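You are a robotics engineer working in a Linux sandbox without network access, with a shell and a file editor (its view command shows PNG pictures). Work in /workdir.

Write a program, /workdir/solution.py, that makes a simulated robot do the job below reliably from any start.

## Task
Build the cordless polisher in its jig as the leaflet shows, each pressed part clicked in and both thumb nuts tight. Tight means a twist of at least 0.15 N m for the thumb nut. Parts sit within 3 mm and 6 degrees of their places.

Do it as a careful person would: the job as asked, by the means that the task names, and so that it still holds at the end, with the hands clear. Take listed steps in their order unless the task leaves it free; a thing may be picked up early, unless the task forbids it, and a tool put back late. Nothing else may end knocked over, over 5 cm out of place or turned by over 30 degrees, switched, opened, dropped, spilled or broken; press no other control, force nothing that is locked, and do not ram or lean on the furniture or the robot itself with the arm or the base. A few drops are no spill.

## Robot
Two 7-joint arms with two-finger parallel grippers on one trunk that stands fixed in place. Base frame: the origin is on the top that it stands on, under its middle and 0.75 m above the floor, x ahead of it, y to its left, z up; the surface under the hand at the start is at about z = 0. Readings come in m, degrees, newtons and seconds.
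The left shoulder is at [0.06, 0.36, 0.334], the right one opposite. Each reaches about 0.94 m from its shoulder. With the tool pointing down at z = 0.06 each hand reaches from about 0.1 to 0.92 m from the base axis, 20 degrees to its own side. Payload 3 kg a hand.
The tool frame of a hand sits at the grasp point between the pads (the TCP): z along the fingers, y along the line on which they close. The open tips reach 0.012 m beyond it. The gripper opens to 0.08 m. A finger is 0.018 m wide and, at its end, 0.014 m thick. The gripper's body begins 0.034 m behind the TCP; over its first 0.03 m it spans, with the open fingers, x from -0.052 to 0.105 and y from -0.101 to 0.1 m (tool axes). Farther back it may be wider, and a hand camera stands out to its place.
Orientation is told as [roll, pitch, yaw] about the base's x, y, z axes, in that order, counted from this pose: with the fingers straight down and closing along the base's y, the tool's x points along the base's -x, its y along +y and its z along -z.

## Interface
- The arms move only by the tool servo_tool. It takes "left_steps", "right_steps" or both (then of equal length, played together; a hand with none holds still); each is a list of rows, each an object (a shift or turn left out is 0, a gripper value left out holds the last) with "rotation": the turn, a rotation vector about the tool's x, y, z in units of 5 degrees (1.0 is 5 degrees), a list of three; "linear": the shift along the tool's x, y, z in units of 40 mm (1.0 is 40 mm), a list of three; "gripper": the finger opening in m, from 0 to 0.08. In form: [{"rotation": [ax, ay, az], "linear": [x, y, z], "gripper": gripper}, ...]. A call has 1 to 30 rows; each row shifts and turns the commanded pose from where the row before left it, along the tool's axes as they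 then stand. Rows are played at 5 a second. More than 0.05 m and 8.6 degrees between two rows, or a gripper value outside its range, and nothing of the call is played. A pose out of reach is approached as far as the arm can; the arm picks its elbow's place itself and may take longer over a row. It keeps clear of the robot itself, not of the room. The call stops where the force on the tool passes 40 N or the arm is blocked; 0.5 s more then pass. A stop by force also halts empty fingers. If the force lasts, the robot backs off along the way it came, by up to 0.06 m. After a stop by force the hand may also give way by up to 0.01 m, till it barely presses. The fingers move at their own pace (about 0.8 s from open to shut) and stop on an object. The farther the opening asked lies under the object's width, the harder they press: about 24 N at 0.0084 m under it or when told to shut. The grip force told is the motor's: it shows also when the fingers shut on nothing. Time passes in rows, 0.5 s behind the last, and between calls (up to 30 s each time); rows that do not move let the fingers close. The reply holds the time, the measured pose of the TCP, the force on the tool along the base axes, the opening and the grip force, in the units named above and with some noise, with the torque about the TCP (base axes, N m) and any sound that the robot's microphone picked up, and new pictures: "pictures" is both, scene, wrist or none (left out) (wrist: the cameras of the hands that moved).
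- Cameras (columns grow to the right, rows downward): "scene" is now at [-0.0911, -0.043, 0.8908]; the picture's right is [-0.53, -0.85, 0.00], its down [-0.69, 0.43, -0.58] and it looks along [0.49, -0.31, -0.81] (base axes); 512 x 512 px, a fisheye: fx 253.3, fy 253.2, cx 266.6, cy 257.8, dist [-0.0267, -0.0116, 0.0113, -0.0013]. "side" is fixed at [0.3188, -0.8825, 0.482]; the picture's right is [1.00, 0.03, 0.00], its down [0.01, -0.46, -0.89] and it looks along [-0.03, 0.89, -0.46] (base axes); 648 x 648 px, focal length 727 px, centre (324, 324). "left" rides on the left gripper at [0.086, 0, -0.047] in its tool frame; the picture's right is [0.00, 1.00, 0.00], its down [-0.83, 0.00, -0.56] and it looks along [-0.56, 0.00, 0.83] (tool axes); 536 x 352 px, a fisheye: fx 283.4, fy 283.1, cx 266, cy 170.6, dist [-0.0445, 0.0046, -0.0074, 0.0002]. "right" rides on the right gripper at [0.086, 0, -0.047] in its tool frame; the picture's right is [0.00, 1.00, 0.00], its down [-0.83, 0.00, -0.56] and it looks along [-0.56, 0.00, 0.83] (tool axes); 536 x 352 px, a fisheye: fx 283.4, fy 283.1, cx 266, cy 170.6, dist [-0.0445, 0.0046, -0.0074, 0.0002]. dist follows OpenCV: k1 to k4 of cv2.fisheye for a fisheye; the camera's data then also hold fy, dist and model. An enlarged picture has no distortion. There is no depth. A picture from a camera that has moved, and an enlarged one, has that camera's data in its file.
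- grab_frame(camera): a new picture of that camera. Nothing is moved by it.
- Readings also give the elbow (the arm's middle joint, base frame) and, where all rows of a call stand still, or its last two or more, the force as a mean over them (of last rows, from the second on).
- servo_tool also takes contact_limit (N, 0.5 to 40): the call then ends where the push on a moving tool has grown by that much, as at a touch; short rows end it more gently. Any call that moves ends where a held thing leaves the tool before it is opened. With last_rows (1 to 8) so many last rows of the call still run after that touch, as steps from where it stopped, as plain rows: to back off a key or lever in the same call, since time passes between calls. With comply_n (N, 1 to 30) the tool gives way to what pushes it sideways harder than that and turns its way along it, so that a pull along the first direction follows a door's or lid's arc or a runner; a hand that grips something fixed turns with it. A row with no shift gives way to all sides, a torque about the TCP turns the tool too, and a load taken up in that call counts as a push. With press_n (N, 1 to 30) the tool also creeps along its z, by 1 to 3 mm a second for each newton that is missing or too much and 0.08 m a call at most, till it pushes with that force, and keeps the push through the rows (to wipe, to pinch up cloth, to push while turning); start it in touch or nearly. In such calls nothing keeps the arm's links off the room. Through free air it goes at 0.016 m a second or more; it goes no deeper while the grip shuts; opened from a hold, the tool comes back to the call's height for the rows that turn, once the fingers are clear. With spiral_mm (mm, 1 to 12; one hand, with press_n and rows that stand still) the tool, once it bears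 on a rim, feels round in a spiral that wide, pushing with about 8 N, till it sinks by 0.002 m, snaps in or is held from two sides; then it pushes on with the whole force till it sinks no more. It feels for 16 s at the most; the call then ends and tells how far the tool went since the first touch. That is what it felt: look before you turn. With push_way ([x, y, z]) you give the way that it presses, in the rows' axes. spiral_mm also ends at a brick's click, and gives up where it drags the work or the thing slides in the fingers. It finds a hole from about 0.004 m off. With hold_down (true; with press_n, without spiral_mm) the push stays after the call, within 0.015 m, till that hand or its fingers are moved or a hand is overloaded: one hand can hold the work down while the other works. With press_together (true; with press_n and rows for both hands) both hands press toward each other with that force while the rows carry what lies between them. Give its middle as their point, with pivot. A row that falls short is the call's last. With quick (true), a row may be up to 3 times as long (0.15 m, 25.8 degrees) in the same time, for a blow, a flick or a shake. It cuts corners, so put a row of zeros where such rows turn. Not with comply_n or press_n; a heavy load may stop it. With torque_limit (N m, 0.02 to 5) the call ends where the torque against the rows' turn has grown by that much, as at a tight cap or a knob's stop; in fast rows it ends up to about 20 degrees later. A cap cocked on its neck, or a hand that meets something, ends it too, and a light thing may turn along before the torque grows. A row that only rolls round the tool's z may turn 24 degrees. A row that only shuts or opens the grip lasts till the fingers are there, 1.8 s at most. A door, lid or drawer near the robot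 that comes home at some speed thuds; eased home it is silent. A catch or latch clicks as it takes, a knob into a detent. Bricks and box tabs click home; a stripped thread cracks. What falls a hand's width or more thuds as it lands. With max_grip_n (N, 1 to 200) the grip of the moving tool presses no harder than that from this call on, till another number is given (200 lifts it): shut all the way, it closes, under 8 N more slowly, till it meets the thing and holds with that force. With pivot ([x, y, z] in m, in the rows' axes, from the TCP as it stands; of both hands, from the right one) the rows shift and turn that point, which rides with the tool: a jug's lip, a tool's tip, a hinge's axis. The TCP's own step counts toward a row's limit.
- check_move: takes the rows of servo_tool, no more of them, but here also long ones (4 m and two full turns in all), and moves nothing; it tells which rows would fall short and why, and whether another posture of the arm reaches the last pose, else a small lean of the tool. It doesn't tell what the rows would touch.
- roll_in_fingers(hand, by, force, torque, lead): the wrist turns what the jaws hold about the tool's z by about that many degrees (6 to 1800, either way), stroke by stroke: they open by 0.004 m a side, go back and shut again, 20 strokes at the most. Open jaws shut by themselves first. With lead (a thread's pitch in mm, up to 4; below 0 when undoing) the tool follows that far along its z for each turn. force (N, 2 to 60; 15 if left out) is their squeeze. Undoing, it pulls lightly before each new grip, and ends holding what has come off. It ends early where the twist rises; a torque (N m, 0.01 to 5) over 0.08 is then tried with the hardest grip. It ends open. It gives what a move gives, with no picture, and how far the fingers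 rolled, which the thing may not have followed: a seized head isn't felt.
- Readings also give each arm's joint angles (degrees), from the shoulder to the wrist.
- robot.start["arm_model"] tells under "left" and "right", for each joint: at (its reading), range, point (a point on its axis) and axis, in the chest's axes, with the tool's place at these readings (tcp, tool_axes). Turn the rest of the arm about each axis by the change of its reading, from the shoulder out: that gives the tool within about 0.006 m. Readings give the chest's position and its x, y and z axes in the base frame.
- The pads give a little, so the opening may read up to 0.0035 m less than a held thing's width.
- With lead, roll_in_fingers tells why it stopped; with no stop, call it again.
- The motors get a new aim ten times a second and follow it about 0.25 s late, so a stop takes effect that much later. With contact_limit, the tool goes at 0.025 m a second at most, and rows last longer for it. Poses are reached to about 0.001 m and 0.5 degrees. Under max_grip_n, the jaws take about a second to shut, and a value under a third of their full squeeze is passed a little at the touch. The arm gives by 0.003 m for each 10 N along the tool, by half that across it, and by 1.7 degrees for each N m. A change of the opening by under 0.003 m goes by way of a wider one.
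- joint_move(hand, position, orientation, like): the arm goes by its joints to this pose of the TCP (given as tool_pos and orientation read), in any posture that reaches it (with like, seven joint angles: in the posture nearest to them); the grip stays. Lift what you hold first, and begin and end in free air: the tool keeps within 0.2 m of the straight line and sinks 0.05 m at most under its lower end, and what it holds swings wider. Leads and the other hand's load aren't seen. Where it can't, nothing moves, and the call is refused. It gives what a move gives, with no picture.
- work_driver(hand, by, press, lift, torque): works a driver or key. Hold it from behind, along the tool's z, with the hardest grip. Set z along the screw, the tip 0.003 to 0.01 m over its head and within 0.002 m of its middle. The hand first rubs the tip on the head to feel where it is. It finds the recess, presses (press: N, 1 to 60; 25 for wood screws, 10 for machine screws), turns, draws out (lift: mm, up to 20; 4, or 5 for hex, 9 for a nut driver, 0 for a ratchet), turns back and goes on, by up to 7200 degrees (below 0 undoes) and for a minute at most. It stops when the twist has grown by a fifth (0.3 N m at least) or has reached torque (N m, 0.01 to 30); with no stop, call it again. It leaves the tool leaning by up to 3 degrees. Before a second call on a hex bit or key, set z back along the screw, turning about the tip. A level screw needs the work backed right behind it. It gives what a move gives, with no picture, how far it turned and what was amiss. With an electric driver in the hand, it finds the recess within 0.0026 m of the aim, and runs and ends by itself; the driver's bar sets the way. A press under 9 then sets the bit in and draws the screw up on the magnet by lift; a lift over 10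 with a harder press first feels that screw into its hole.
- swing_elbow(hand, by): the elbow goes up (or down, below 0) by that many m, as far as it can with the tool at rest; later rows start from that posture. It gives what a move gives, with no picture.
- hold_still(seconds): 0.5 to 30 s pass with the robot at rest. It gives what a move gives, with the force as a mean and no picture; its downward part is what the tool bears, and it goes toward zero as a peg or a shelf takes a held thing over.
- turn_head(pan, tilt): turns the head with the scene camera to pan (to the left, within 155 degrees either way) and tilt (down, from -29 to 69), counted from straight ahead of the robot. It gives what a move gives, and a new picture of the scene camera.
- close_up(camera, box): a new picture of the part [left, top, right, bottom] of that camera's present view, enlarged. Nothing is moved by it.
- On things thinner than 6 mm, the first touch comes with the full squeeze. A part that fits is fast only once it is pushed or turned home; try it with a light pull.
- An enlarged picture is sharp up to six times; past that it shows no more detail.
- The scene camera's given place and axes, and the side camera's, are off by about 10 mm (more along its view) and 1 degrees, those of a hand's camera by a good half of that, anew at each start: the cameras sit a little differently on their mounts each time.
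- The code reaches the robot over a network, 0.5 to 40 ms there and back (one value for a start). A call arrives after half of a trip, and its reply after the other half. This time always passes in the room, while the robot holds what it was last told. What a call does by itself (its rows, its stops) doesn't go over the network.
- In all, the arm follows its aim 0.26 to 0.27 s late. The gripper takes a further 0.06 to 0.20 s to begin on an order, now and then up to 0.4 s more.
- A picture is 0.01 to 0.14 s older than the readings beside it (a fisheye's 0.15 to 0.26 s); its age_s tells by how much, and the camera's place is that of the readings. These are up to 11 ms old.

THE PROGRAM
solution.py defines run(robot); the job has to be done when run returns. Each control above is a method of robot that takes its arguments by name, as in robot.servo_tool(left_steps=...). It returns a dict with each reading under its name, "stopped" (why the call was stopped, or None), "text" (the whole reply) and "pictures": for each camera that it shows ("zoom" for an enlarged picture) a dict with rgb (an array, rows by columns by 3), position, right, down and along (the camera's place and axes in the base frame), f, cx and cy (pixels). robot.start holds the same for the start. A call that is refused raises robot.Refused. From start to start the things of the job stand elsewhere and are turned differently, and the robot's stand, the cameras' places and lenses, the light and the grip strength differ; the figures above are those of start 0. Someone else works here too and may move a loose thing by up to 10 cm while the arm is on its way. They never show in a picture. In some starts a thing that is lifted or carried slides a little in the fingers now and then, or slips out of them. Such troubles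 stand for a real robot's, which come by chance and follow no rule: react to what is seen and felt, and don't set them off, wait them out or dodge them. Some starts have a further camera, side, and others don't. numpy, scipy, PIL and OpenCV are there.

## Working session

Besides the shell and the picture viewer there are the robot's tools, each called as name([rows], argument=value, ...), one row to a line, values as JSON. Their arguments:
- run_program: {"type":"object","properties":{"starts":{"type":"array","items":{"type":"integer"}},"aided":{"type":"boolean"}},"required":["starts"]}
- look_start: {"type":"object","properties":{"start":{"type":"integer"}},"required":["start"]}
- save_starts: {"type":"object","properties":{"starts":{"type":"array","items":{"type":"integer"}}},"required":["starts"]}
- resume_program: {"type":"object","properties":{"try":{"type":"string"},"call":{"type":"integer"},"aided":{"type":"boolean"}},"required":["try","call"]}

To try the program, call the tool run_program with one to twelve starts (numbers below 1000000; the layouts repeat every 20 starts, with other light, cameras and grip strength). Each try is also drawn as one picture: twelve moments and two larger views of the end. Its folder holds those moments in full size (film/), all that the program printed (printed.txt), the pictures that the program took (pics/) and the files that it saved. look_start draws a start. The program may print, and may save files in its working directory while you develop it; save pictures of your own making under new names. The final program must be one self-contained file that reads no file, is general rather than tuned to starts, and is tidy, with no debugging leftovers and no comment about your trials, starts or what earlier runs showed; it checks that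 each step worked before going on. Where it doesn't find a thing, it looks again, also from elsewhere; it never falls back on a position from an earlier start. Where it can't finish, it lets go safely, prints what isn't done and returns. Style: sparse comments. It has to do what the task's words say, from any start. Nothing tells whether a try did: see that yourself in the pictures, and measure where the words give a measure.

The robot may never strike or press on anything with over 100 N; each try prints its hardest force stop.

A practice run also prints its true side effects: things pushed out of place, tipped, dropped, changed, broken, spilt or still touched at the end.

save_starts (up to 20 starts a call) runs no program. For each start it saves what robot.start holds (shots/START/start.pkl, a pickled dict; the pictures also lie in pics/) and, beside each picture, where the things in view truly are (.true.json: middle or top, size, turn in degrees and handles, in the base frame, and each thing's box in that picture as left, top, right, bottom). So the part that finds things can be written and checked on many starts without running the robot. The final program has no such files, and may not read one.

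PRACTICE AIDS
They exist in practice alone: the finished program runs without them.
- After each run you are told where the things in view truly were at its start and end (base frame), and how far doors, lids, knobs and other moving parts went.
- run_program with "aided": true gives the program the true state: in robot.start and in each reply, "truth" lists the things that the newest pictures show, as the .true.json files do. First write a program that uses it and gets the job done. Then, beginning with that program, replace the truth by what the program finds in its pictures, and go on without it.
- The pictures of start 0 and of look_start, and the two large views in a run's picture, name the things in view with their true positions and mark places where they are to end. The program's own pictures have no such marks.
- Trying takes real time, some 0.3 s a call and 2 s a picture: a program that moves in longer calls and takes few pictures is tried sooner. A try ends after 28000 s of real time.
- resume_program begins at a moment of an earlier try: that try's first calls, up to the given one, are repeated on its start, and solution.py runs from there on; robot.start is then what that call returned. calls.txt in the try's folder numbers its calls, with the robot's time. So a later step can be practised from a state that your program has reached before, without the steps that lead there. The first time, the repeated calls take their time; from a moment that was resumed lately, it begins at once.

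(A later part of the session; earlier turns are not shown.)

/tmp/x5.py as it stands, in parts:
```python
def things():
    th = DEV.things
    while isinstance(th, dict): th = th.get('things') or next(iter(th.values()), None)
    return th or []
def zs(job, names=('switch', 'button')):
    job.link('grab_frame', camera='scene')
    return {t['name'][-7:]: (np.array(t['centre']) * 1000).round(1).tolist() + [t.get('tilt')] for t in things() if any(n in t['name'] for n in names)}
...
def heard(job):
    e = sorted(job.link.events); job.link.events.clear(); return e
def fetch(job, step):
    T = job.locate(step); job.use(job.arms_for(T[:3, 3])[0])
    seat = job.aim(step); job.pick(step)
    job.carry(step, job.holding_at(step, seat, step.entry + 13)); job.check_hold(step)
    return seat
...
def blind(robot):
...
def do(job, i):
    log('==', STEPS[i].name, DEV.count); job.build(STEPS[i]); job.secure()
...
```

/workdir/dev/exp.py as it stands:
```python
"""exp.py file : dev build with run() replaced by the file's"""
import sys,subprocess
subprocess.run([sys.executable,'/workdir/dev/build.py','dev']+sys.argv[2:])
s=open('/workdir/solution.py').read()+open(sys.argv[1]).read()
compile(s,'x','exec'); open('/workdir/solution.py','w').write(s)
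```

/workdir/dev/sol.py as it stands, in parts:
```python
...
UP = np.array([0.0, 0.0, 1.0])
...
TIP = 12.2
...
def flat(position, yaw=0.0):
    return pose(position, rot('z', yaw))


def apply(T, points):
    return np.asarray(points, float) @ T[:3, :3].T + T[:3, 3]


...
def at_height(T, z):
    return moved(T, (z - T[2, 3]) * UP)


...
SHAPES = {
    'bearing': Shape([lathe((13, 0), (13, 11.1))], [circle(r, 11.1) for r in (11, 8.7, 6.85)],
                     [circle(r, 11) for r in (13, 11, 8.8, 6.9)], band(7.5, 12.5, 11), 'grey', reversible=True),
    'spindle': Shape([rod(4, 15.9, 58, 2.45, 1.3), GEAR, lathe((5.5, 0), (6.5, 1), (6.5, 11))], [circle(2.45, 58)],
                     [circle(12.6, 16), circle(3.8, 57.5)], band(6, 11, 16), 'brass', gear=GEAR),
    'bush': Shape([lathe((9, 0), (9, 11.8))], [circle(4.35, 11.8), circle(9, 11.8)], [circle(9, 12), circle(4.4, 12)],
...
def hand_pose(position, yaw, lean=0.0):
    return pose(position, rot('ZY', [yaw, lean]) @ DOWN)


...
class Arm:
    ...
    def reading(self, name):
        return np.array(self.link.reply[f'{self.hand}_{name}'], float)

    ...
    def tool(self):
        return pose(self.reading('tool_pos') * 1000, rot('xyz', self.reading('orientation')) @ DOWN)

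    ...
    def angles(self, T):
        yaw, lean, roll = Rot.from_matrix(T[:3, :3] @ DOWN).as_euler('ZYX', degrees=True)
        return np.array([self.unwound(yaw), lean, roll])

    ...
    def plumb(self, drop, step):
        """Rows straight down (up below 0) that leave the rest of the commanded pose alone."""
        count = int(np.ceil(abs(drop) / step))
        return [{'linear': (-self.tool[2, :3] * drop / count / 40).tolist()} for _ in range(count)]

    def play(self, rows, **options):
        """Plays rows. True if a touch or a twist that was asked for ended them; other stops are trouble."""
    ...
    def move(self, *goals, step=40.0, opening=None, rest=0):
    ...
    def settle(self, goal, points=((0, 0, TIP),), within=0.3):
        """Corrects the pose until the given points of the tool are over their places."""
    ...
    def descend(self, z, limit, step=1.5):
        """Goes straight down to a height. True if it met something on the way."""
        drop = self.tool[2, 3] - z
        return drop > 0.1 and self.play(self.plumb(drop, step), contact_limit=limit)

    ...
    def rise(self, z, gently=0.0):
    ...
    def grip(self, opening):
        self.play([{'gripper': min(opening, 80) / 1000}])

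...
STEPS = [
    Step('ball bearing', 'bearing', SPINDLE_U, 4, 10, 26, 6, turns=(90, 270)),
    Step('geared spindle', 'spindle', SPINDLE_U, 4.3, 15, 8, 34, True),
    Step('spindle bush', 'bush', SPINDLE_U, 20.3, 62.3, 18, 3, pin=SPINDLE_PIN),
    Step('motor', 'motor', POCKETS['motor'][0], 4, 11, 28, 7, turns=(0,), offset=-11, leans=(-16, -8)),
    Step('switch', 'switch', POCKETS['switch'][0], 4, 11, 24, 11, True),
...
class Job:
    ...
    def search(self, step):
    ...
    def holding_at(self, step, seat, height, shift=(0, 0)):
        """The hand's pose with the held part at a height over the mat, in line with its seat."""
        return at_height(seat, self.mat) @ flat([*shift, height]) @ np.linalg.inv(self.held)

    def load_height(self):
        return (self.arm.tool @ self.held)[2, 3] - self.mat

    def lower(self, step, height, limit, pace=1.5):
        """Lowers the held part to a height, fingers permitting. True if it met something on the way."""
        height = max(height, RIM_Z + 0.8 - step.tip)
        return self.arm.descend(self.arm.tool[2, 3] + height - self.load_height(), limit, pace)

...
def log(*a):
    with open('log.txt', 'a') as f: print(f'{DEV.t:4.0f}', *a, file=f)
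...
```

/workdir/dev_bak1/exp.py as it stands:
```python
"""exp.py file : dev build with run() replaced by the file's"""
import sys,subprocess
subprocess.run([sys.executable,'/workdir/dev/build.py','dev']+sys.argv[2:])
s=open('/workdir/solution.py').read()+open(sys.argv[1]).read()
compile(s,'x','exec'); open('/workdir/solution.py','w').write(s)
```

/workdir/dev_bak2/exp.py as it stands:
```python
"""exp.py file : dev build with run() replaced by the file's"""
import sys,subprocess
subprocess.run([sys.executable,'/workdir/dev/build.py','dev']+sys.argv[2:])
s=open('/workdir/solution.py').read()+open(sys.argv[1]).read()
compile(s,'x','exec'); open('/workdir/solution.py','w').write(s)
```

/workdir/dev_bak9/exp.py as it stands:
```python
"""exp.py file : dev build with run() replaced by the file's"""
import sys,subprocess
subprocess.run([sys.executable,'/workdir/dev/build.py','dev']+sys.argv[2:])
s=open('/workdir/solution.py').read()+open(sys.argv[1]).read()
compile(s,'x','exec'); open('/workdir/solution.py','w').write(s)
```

```bash
cd /workdir; for i in 0 1 2 3 6 8 9 10; do echo; echo == $i; awk '/== geared/,0' runs/043_start$i/log.txt | grep -vE "settle|plan|carry|grip \[|entry|seat|\*\*\* heard: snap call [0-6]" | cut -c1-170 | awk '/^      [0-9]/{gsub(/ +/," "); printf "%s", $0; next}{print ""; printf "%s", $0}'; tail -1 runs/043_start$i/printed.txt | cut -c1-150; done
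```

```text
== 0
<run_path>.Trouble: the fingers did not close on the ball bearing

== 1

  36 == geared spindle 28
  62 == switch 50
  84    *** heard: snap call 74<run_path>.Trouble: the fingers met something on their way to the backing plate

== 2

  35 == geared spindle 29
  90 DROP [] {'spindle': [272.0, 80.0, 39.0, 0], 'g plate': [132.0, 78.0, 20.0, 153], 'ing pad': [230.0, -430.0, 17.0, 0]}
 116 CREEP top 89.2  92.8[ 0.3 0. -0.2] 92.2[ 0.3 0. -1.1] 92.1[ 0.1 0.4 -0.2] 91.0[ 0.9 0.4 -0.1] 91.0[ 1.4 -0.6 1.8] 90.2[-0.7 -0.1 -0.9] 90.2[-0.2 -0.1 -0.5] 90.3[-0.9 -0.3 0. ] 88.6[ 0.3 0.2 -0.4] 88.6[ 0.1 -0.2 -0.4] 87.8[0.7 0.7 0. ] 87.8[-0.6 -0.4 0.7] 87.0[-0.6 0.2 -0.6]
 118 UP [] {'spindle': [272.0, 80.0, 39.0, 0], 'g plate': [108.0, 87.0, 14.0, 180], 'ing pad': [230.0, -430.0, 17.0, 0]}
 124 REGRIP 6.7 []
 126    *** heard: pop call 107
 126 LIFT [-0.3 -0.7 -0.6] ['pop'] {'spindle': [272.0, 81.0, 44.0, 0], 'g plate': [108.0, 87.0, 14.0, 180], 'ing pad': [230.0, -430.0, 17.0, 0]}
 128 BACK ['snap']
== 3

  54 == geared spindle 31
 116 ENTRY -1.0 True [0.1 0.9 0.3] []
 117 OPEN [] {'spindle': [272.0, 80.0, 39.0, 0], 'g plate': [271.0, 80.0, 71.0, 0], 'ing pad': [230.0, -430.0, 17.0, 0]}
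 122 NUDGE [] {'spindle': [272.0, 80.0, 39.0, 0], 'g plate': [272.0, 80.0, 71.0, 0], 'ing pad': [230.0, -430.0, 17.0, 0]}
 136    *** heard: snap, pop call 101
 148 CREEP top 89.2  91.7[-0.2 -0.3 -0.9] 91.7[-0.5 0.1 0.2] 91.7[-0.7 0. -0.5] 90.9[ 0.2 -1.1 0.9] 90.2[-0.5 0.1 0.3]['pop', 'snap'] 90.2[-0.2 0.2 -0.7] 89.7[-0.9 0.8 0.2] 89.6[-0.1 -0.2 -0.2] 89.5[-0.1 0.8 6.8] 89.5[0. 0.8 5.3] 89.5[0.4 0.3 8.3] 89.5[-0.1 0.5 8.4] 89.4[-0.1 0.2 8.4]
 149 UP [] {'spindle': [272.0, 79.0, 39.0, 0], 'g plate': [272.0, 79.0, 70.0, 0], 'ing pad': [230.0, -430.0, 17.0, 0]}
 157 REGRIP 48.599999999999994 []
 159 LIFT [-0.4 -0.1 -0.8] [] {'spindle': [272.0, 78.0, 45.0, 2], 'g plate': [273.0, 78.0, 76.0, 2], 'ing pad': [230.0, -430.0, 17.0, 0]}
 160 BACK []
== 6

  40 == geared spindle 34
  98    *** heard: pop call 84
  98 ENTRY -0.6 True [ 0.4 -0.8  0.3] ['pop']
  99 OPEN [] {'spindle': [272.0, 80.0, 39.0, 0], 'g plate': [272.0, 80.0, 71.0, 0], 'ing pad': [230.0, -430.0, 17.0, 0]}
 105 NUDGE [] {'spindle': [272.0, 80.0, 39.0, 0], 'g plate': [272.0, 80.0, 71.0, 0], 'ing pad': [230.0, -430.0, 17.0, 0]}
 113    *** heard: snap call 96
 113 PRESS ['snap']
 114 UP [] {'spindle': [272.0, 80.0, 39.0, 0], 'g plate': [272.0, 80.0, 70.0, 0], 'ing pad': [230.0, -430.0, 17.0, 0]}
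 120 REGRIP 49.099999999999994 []
 122 LIFT [0.8 0.2 0. ] [] {'spindle': [272.0, 79.0, 44.0, 1], 'g plate': [273.0, 79.0, 74.0, 1], 'ing pad': [230.0, -430.0, 17.0, 0]}
 123 BACK []
== 8

  36 == geared spindle 29
  94 ENTRY -3.0 False [1.1 0.7 0.2] []
  95 OPEN [] {'spindle': [272.0, 80.0, 39.0, 0], 'g plate': [272.0, 80.0, 71.0, 0], 'ing pad': [230.0, -430.0, 17.0, 0]}
 111    *** heard: snap call 90
 112    *** heard: pop call 91
 122 CREEP top 83.4  86.7[ 0.3 0. -0.1] 85.5[-0.2 -0.8 -0.4] 85.5[ 0.4 0.4 -0.3] 85.5[-0.9 -0.8 0.1] 84.9[-0.5 -0.1 2. ] 84.9[-0.4 0.4 1.8] 83.7[0.1 0.1 1.1]['snap'] 83.3[0.7 0.9 6.4]['pop'] 83.4[-0.4 2.9 11.3] 83.4[-1.4 0.4 9.7] 83.3[0.2 1. 8.9] 83.3[-1.6 0.9 8.2] 83.3[0.1 0. 8.5] 83.2[-1.5 5.2 24.2]
 123 UP [] {'spindle': [273.0, 78.0, 39.0, 0], 'g plate': [273.0, 78.0, 70.0, 0], 'ing pad': [230.0, -430.0, 17.0, 0]}
 131 REGRIP 49.0 []
 133 LIFT [-0.1 -0.3 -0.2] [] {'spindle': [271.0, 79.0, 45.0, 1], 'g plate': [271.0, 78.0, 75.0, 1], 'ing pad': [230.0, -430.0, 17.0, 0]}
 135 BACK []
== 9

  31 == geared spindle 22
  90 ENTRY -0.0 True [ 1.2  0.4 -0.2] []
  91 OPEN [] {'spindle': [273.0, 81.0, 39.0, 0], 'g plate': [273.0, 80.0, 71.0, 0], 'ing pad': [230.0, -430.0, 17.0, 0]}
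 106    *** heard: snap call 86
 109    *** heard: pop call 88
 115 CREEP top 83.4  85.5[-1.2 0. -0.2] 85.5[-0.5 0.1 -0.3] 85.5[ 0. -0.6 -0.4] 84.9[-0.3 0.6 1.2] 83.8[-0.4 0.4 1.4]['snap'] 83.8[-0.9 0.9 1.5] 83.4[-1.1 1.9 7. ]['pop'] 83.4[-1.3 1.3 6.6] 83.3[-0.5 0.7 5.7] 83.2[-0.6 1. 5. ] 83.1[-2.7 2. 13.6]
 116 UP [] {'spindle': [273.0, 79.0, 39.0, 0], 'g plate': [273.0, 79.0, 70.0, 0], 'ing pad': [230.0, -430.0, 17.0, 0]}
 125 REGRIP 49.0 []
 127 LIFT [-0.6  1.1 -1.1] [] {'spindle': [273.0, 79.0, 44.0, 1], 'g plate': [272.0, 79.0, 74.0, 1], 'ing pad': [230.0, -430.0, 17.0, 0]}
 128 BACK []
== 10

  34 == geared spindle 28
  91 ENTRY -2.0 False [-1.2  1.   0.5] []
  93 OPEN [] {'spindle': [272.0, 80.0, 39.0, 0], 'g plate': [272.0, 80.0, 71.0, 0], 'ing pad': [230.0, -430.0, 17.0, 0]}
 121 ENTRY -3.3 False [ 0.   0.1 -1.2] []
 122 OPEN [] {'spindle': [272.0, 80.0, 39.0, 0], 'g plate': [272.0, 80.0, 71.0, 0], 'ing pad': [272.0, 79.0, 91.0, 0]}
 151    *** heard: pop call 179
 152 CREEP top 105.5  110.8[ 0.4 0.1 -0.3] 109.8[0.3 0.2 0.4] 109.8[-0.9 -0.2 -0.2] 108.6[-1. 0.3 0.7] 108.6[1.1 0.1 0.9] 108.6[0.7 0.4 0.1] 107.8[-0.6 -0.3 1. ] 107.8[-0.6 0.2 1.8] 107.1[0.4 0. 0.6]['snap'] 107.1[-0.1 -0.8 0.5] 106.7[-0.4 0.7 3.7] 106.7[-0.7 0.8 3. ] 106.7[-0.1 -0.1 3. ] 105.9[-1.3 -0.1 1.8] 105.5[0.2 0.1 1.7]['pop'] 105.5[-0.1 0. 2.1]
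 153 UP [] {'spindle': [272.0, 80.0, 39.0, 0], 'g plate': [272.0, 79.0, 70.0, 0], 'ing pad': [272.0, 79.0, 88.0, 0]}
 161 REGRIP 53.699999999999996 []
 163 LIFT [-0.1  0.4  0.3] ['snap'] {'spindle': [272.0, 79.0, 39.0, 0], 'g plate': [272.0, 79.0, 74.0, 0], 'ing pad': [272.0, 79.0, 93.0, 0]}
 165    *** heard: pop call 192
 165 BACK ['pop']
```

```bash
cd /workdir; cat > /tmp/s1.py <<'EOF'
import glob,re,collections
C=collections.Counter()
for f in glob.glob('runs/0[23]*/log.txt'):
    L=[l for l in open(f).read().splitlines() if 'settle' not in l and 'STOP' not in l]
    step=None; seq=[]
    for i,l in enumerate(L+['0 == end call']):
        m=re.search(r'== (.*) call',l)
        if m:
            if seq and step not in('geared spindle','switch','speed control','polishing pad','speed wheel'): C[step,' | '.join(seq)]+=1
            step=m[1]; seq=[]
        m=re.search(r'heard: (.*) call',l)
        if m and ('snap' in l or 'pop' in l):
            nx=next((x for x in L[i+1:] if 'heard' not in x),'0 end').split()
            seq.append(m[1]+'@'+nx[1]+(nx[2][:4] if 'tamp' in nx[1] else ''))
for (s,q),n in sorted(C.items()): print(n,s[:13],':',q[:130])
EOF
python /tmp/s1.py
```

```text
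Traceback (most recent call last):
  File "/tmp/s1.py", line 15, in <module>
    for (s,q),n in sorted(C.items()): print(n,s[:13],':',q[:130])
                   ~~~~~~^^^^^^^^^^^
TypeError: '<' not supported between instances of 'NoneType' and 'str'
```

```bash
cd /workdir; sed -i "s/step=None;/step='?';/" /tmp/s1.py; python /tmp/s1.py
```

```text
1 ? : snap, pop@SPIRAL
1 ? : snap@seat
1 ? : snap@seat | pop@entry | snap@seat
1 ? : snap@seat | pop@seat
1 ? : snap@seat | pop@seat | snap@seat
1 backing plate : pop, snap@SPIRAL
7 backing plate : pop@entry | snap@SPIRAL
1 backing plate : pop@entry | snap@entry | snap, pop@SPIRAL
16 backing plate : pop@entry | snap@seat
1 backing plate : pop@seat
15 backing plate : pop@seat | snap@seat
4 backing plate : snap, pop@SPIRAL
1 backing plate : snap, pop@TROUBLE
16 backing plate : snap, pop@seat
1 backing plate : snap@SPIRAL | pop@seat
1 backing plate : snap@seat
2 balance ring : pop@SPIRAL | snap@pretampspin
3 balance ring : pop@SPIRAL | snap@tampspin
1 balance ring : pop@entry | snap@entry | pop@SPIRAL | snap@tampspin
3 balance ring : pop@entry | snap@pretampspin
21 balance ring : pop@entry | snap@tampspin
1 balance ring : pop@seat | snap@pretampspin
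24 balance ring : pop@seat | snap@tampspin
1 balance ring : pop@seat | snap@tampspin | pop@tampwhee | snap@tampspin
1 first thumb n : pop@DROP
1 motor : pop@DROP
1 motor : pop@SPIRAL
3 power button : pop, snap@SPIRAL
3 power button : pop, snap@seat
1 power button : pop@DROP
3 power button : pop@entry | snap@SPIRAL
22 power button : pop@entry | snap@seat
5 power button : pop@seat | snap@seat
1 power button : pop@seat | snap@tampbutt
1 power button : snap, pop@SPIRAL
29 power button : snap, pop@seat
1 power button : snap, pop@seat | snap@tampspin
2 second thumb  : pop@TRIAL | snap@TRIAL
2 second thumb  : pop@TRIAL | snap@TRIAL | pop@TRIAL | snap@TRIAL
4 second thumb  : pop@TRIAL | snap@TRIAL | pop@TRIAL | snap@TRIAL | pop@TRIAL | snap@TRIAL
1 second thumb  : pop@TRIAL | snap@TRIAL | pop@TRIAL | snap@TRIAL | pop@TRIAL | snap@TRIAL | pop@TRIAL | snap@TRIAL
2 second thumb  : pop@TRIAL | snap@TRIAL | pop@TRIAL | snap@TRIAL | pop@TRIAL | snap@TRIAL | pop@TRIAL | snap@TRIAL | pop@TRIAL | snap@TRIAL
3 spindle bush : pop@entry | snap@SPIRAL
9 spindle bush : pop@entry | snap@seat
1 spindle bush : pop@entry | snap@tampspin
1 spindle bush : pop@seat | snap@placed
20 spindle bush : pop@seat | snap@seat
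1 spindle bush : pop@seat | snap@seat | pop@pretampspin
1 spindle bush : pop@seat | snap@tampspin
1 top shell : pop@SPIRAL | snap@tampspin
1 top shell : pop@entry
3 top shell : pop@entry | snap@pretampspin
19 top shell : pop@entry | snap@tampspin
1 top shell : pop@placed | snap@tampspin
2 top shell : pop@seat
11 top shell : pop@seat | snap@tampspin
```

```bash
cd /workdir; cat >> /tmp/xc.py <<'EOF'
_pick = Job.pick
def pick(self, step):
    for _ in range(3):
        try: return _pick(self, step)
        except Trouble as t:
            if not hasattr(self, 'n'): raise
            log('repick', t); self.held = None; self.arm.grip(80); self.arm.rise(200, gently=20); self.link('grab_frame', camera=self.arm.hand)
            t = [t for t in things() if t['name'] in step.name][0]; self.failed.clear()
            self.sightings[step.kind] = [(1, flat([*np.array(t['centre'][:2]) * 1000, self.mat], t['yaw'] + 180))]; self.lost = None
Job.pick = pick
EOF
cat /tmp/xc.py > /tmp/x5.py; cat >> /tmp/x5.py <<'EOF'
def thread(job, step, seat, names):
    arm = job.arm
    for shift in ((0, 0), (0.5, 0), (-0.5, 0), (0, 0.5), (0, -0.5)):
        above = job.holding_at(step, seat, step.entry + 4, shift)
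        arm.move(above, step=10); arm.settle(above, apply(job.held, [[0, 0, 0]]))
        met = job.lower(step, step.entry - (0.2 if step.kind == 'pad' else 1.8), 5, 1); e = heard(job)
        log('ENTRY %.1f' % (job.load_height() - step.entry), met, e)
        if 'pop' not in e or step.kind == 'pad': break
        arm.rise(above[2, 3]); arm.move(above @ flat([0, 7.6 if step.kind == 'plate' else 5.8, 0])); job.lower(step, step.entry - 4, 6); log('RECLICK', heard(job)); arm.rise(above[2, 3])
    job.held = None; arm.grip(step.width + 9); arm.rise(job.mat + step.entry + step.height + TIP + 4, gently=10); log('OPEN', heard(job), zs(job, names))
def tap(job, step, seat, e):
    arm = job.arm; top = at_height(seat, job.mat + step.seat + SHAPES[step.kind].face[0, 2] + TIP)[:3, 3]
    goal = hand_pose(top + 14 * UP, arm.angles(arm.tool)[0]) @ flat([e and e + 9, 0, 0])
    arm.move(goal, opening=0, rest=5); arm.settle(goal, within=0.5); arm.descend(top[2] + 3.2, 4); out = []
    for i in range(20):
        arm.play(arm.plumb(0.3, 1)); e_ = heard(job); out.append(f"{arm.tool[2, 3] - top[2]:.1f}/{arm.reading('force')[2]}{e_ or ''}")
        if 'snap' in e_ or arm.reading('force')[2] > 8: break
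    arm.rise(goal[2, 3]); log('TAP', step.kind, e, *out[-4:], 'up', heard(job))
def run(robot):
    job = blind(robot); v = job.n
    do(job, 0); do(job, 1); do(job, 4)
    for step, e in ((STEPS[10], [0, 4][v // 6]), (STEPS[13], [6, 10, 14, 18][v % 4]), (STEPS[14], [0, 8, 16][v % 3])):
        seat = fetch(job, step); thread(job, step, seat, (step.kind,)); tap(job, step, seat, e); job.done.append(step)
EOF
python dev/exp.py /tmp/x5.py
```

```text
(no output)
```

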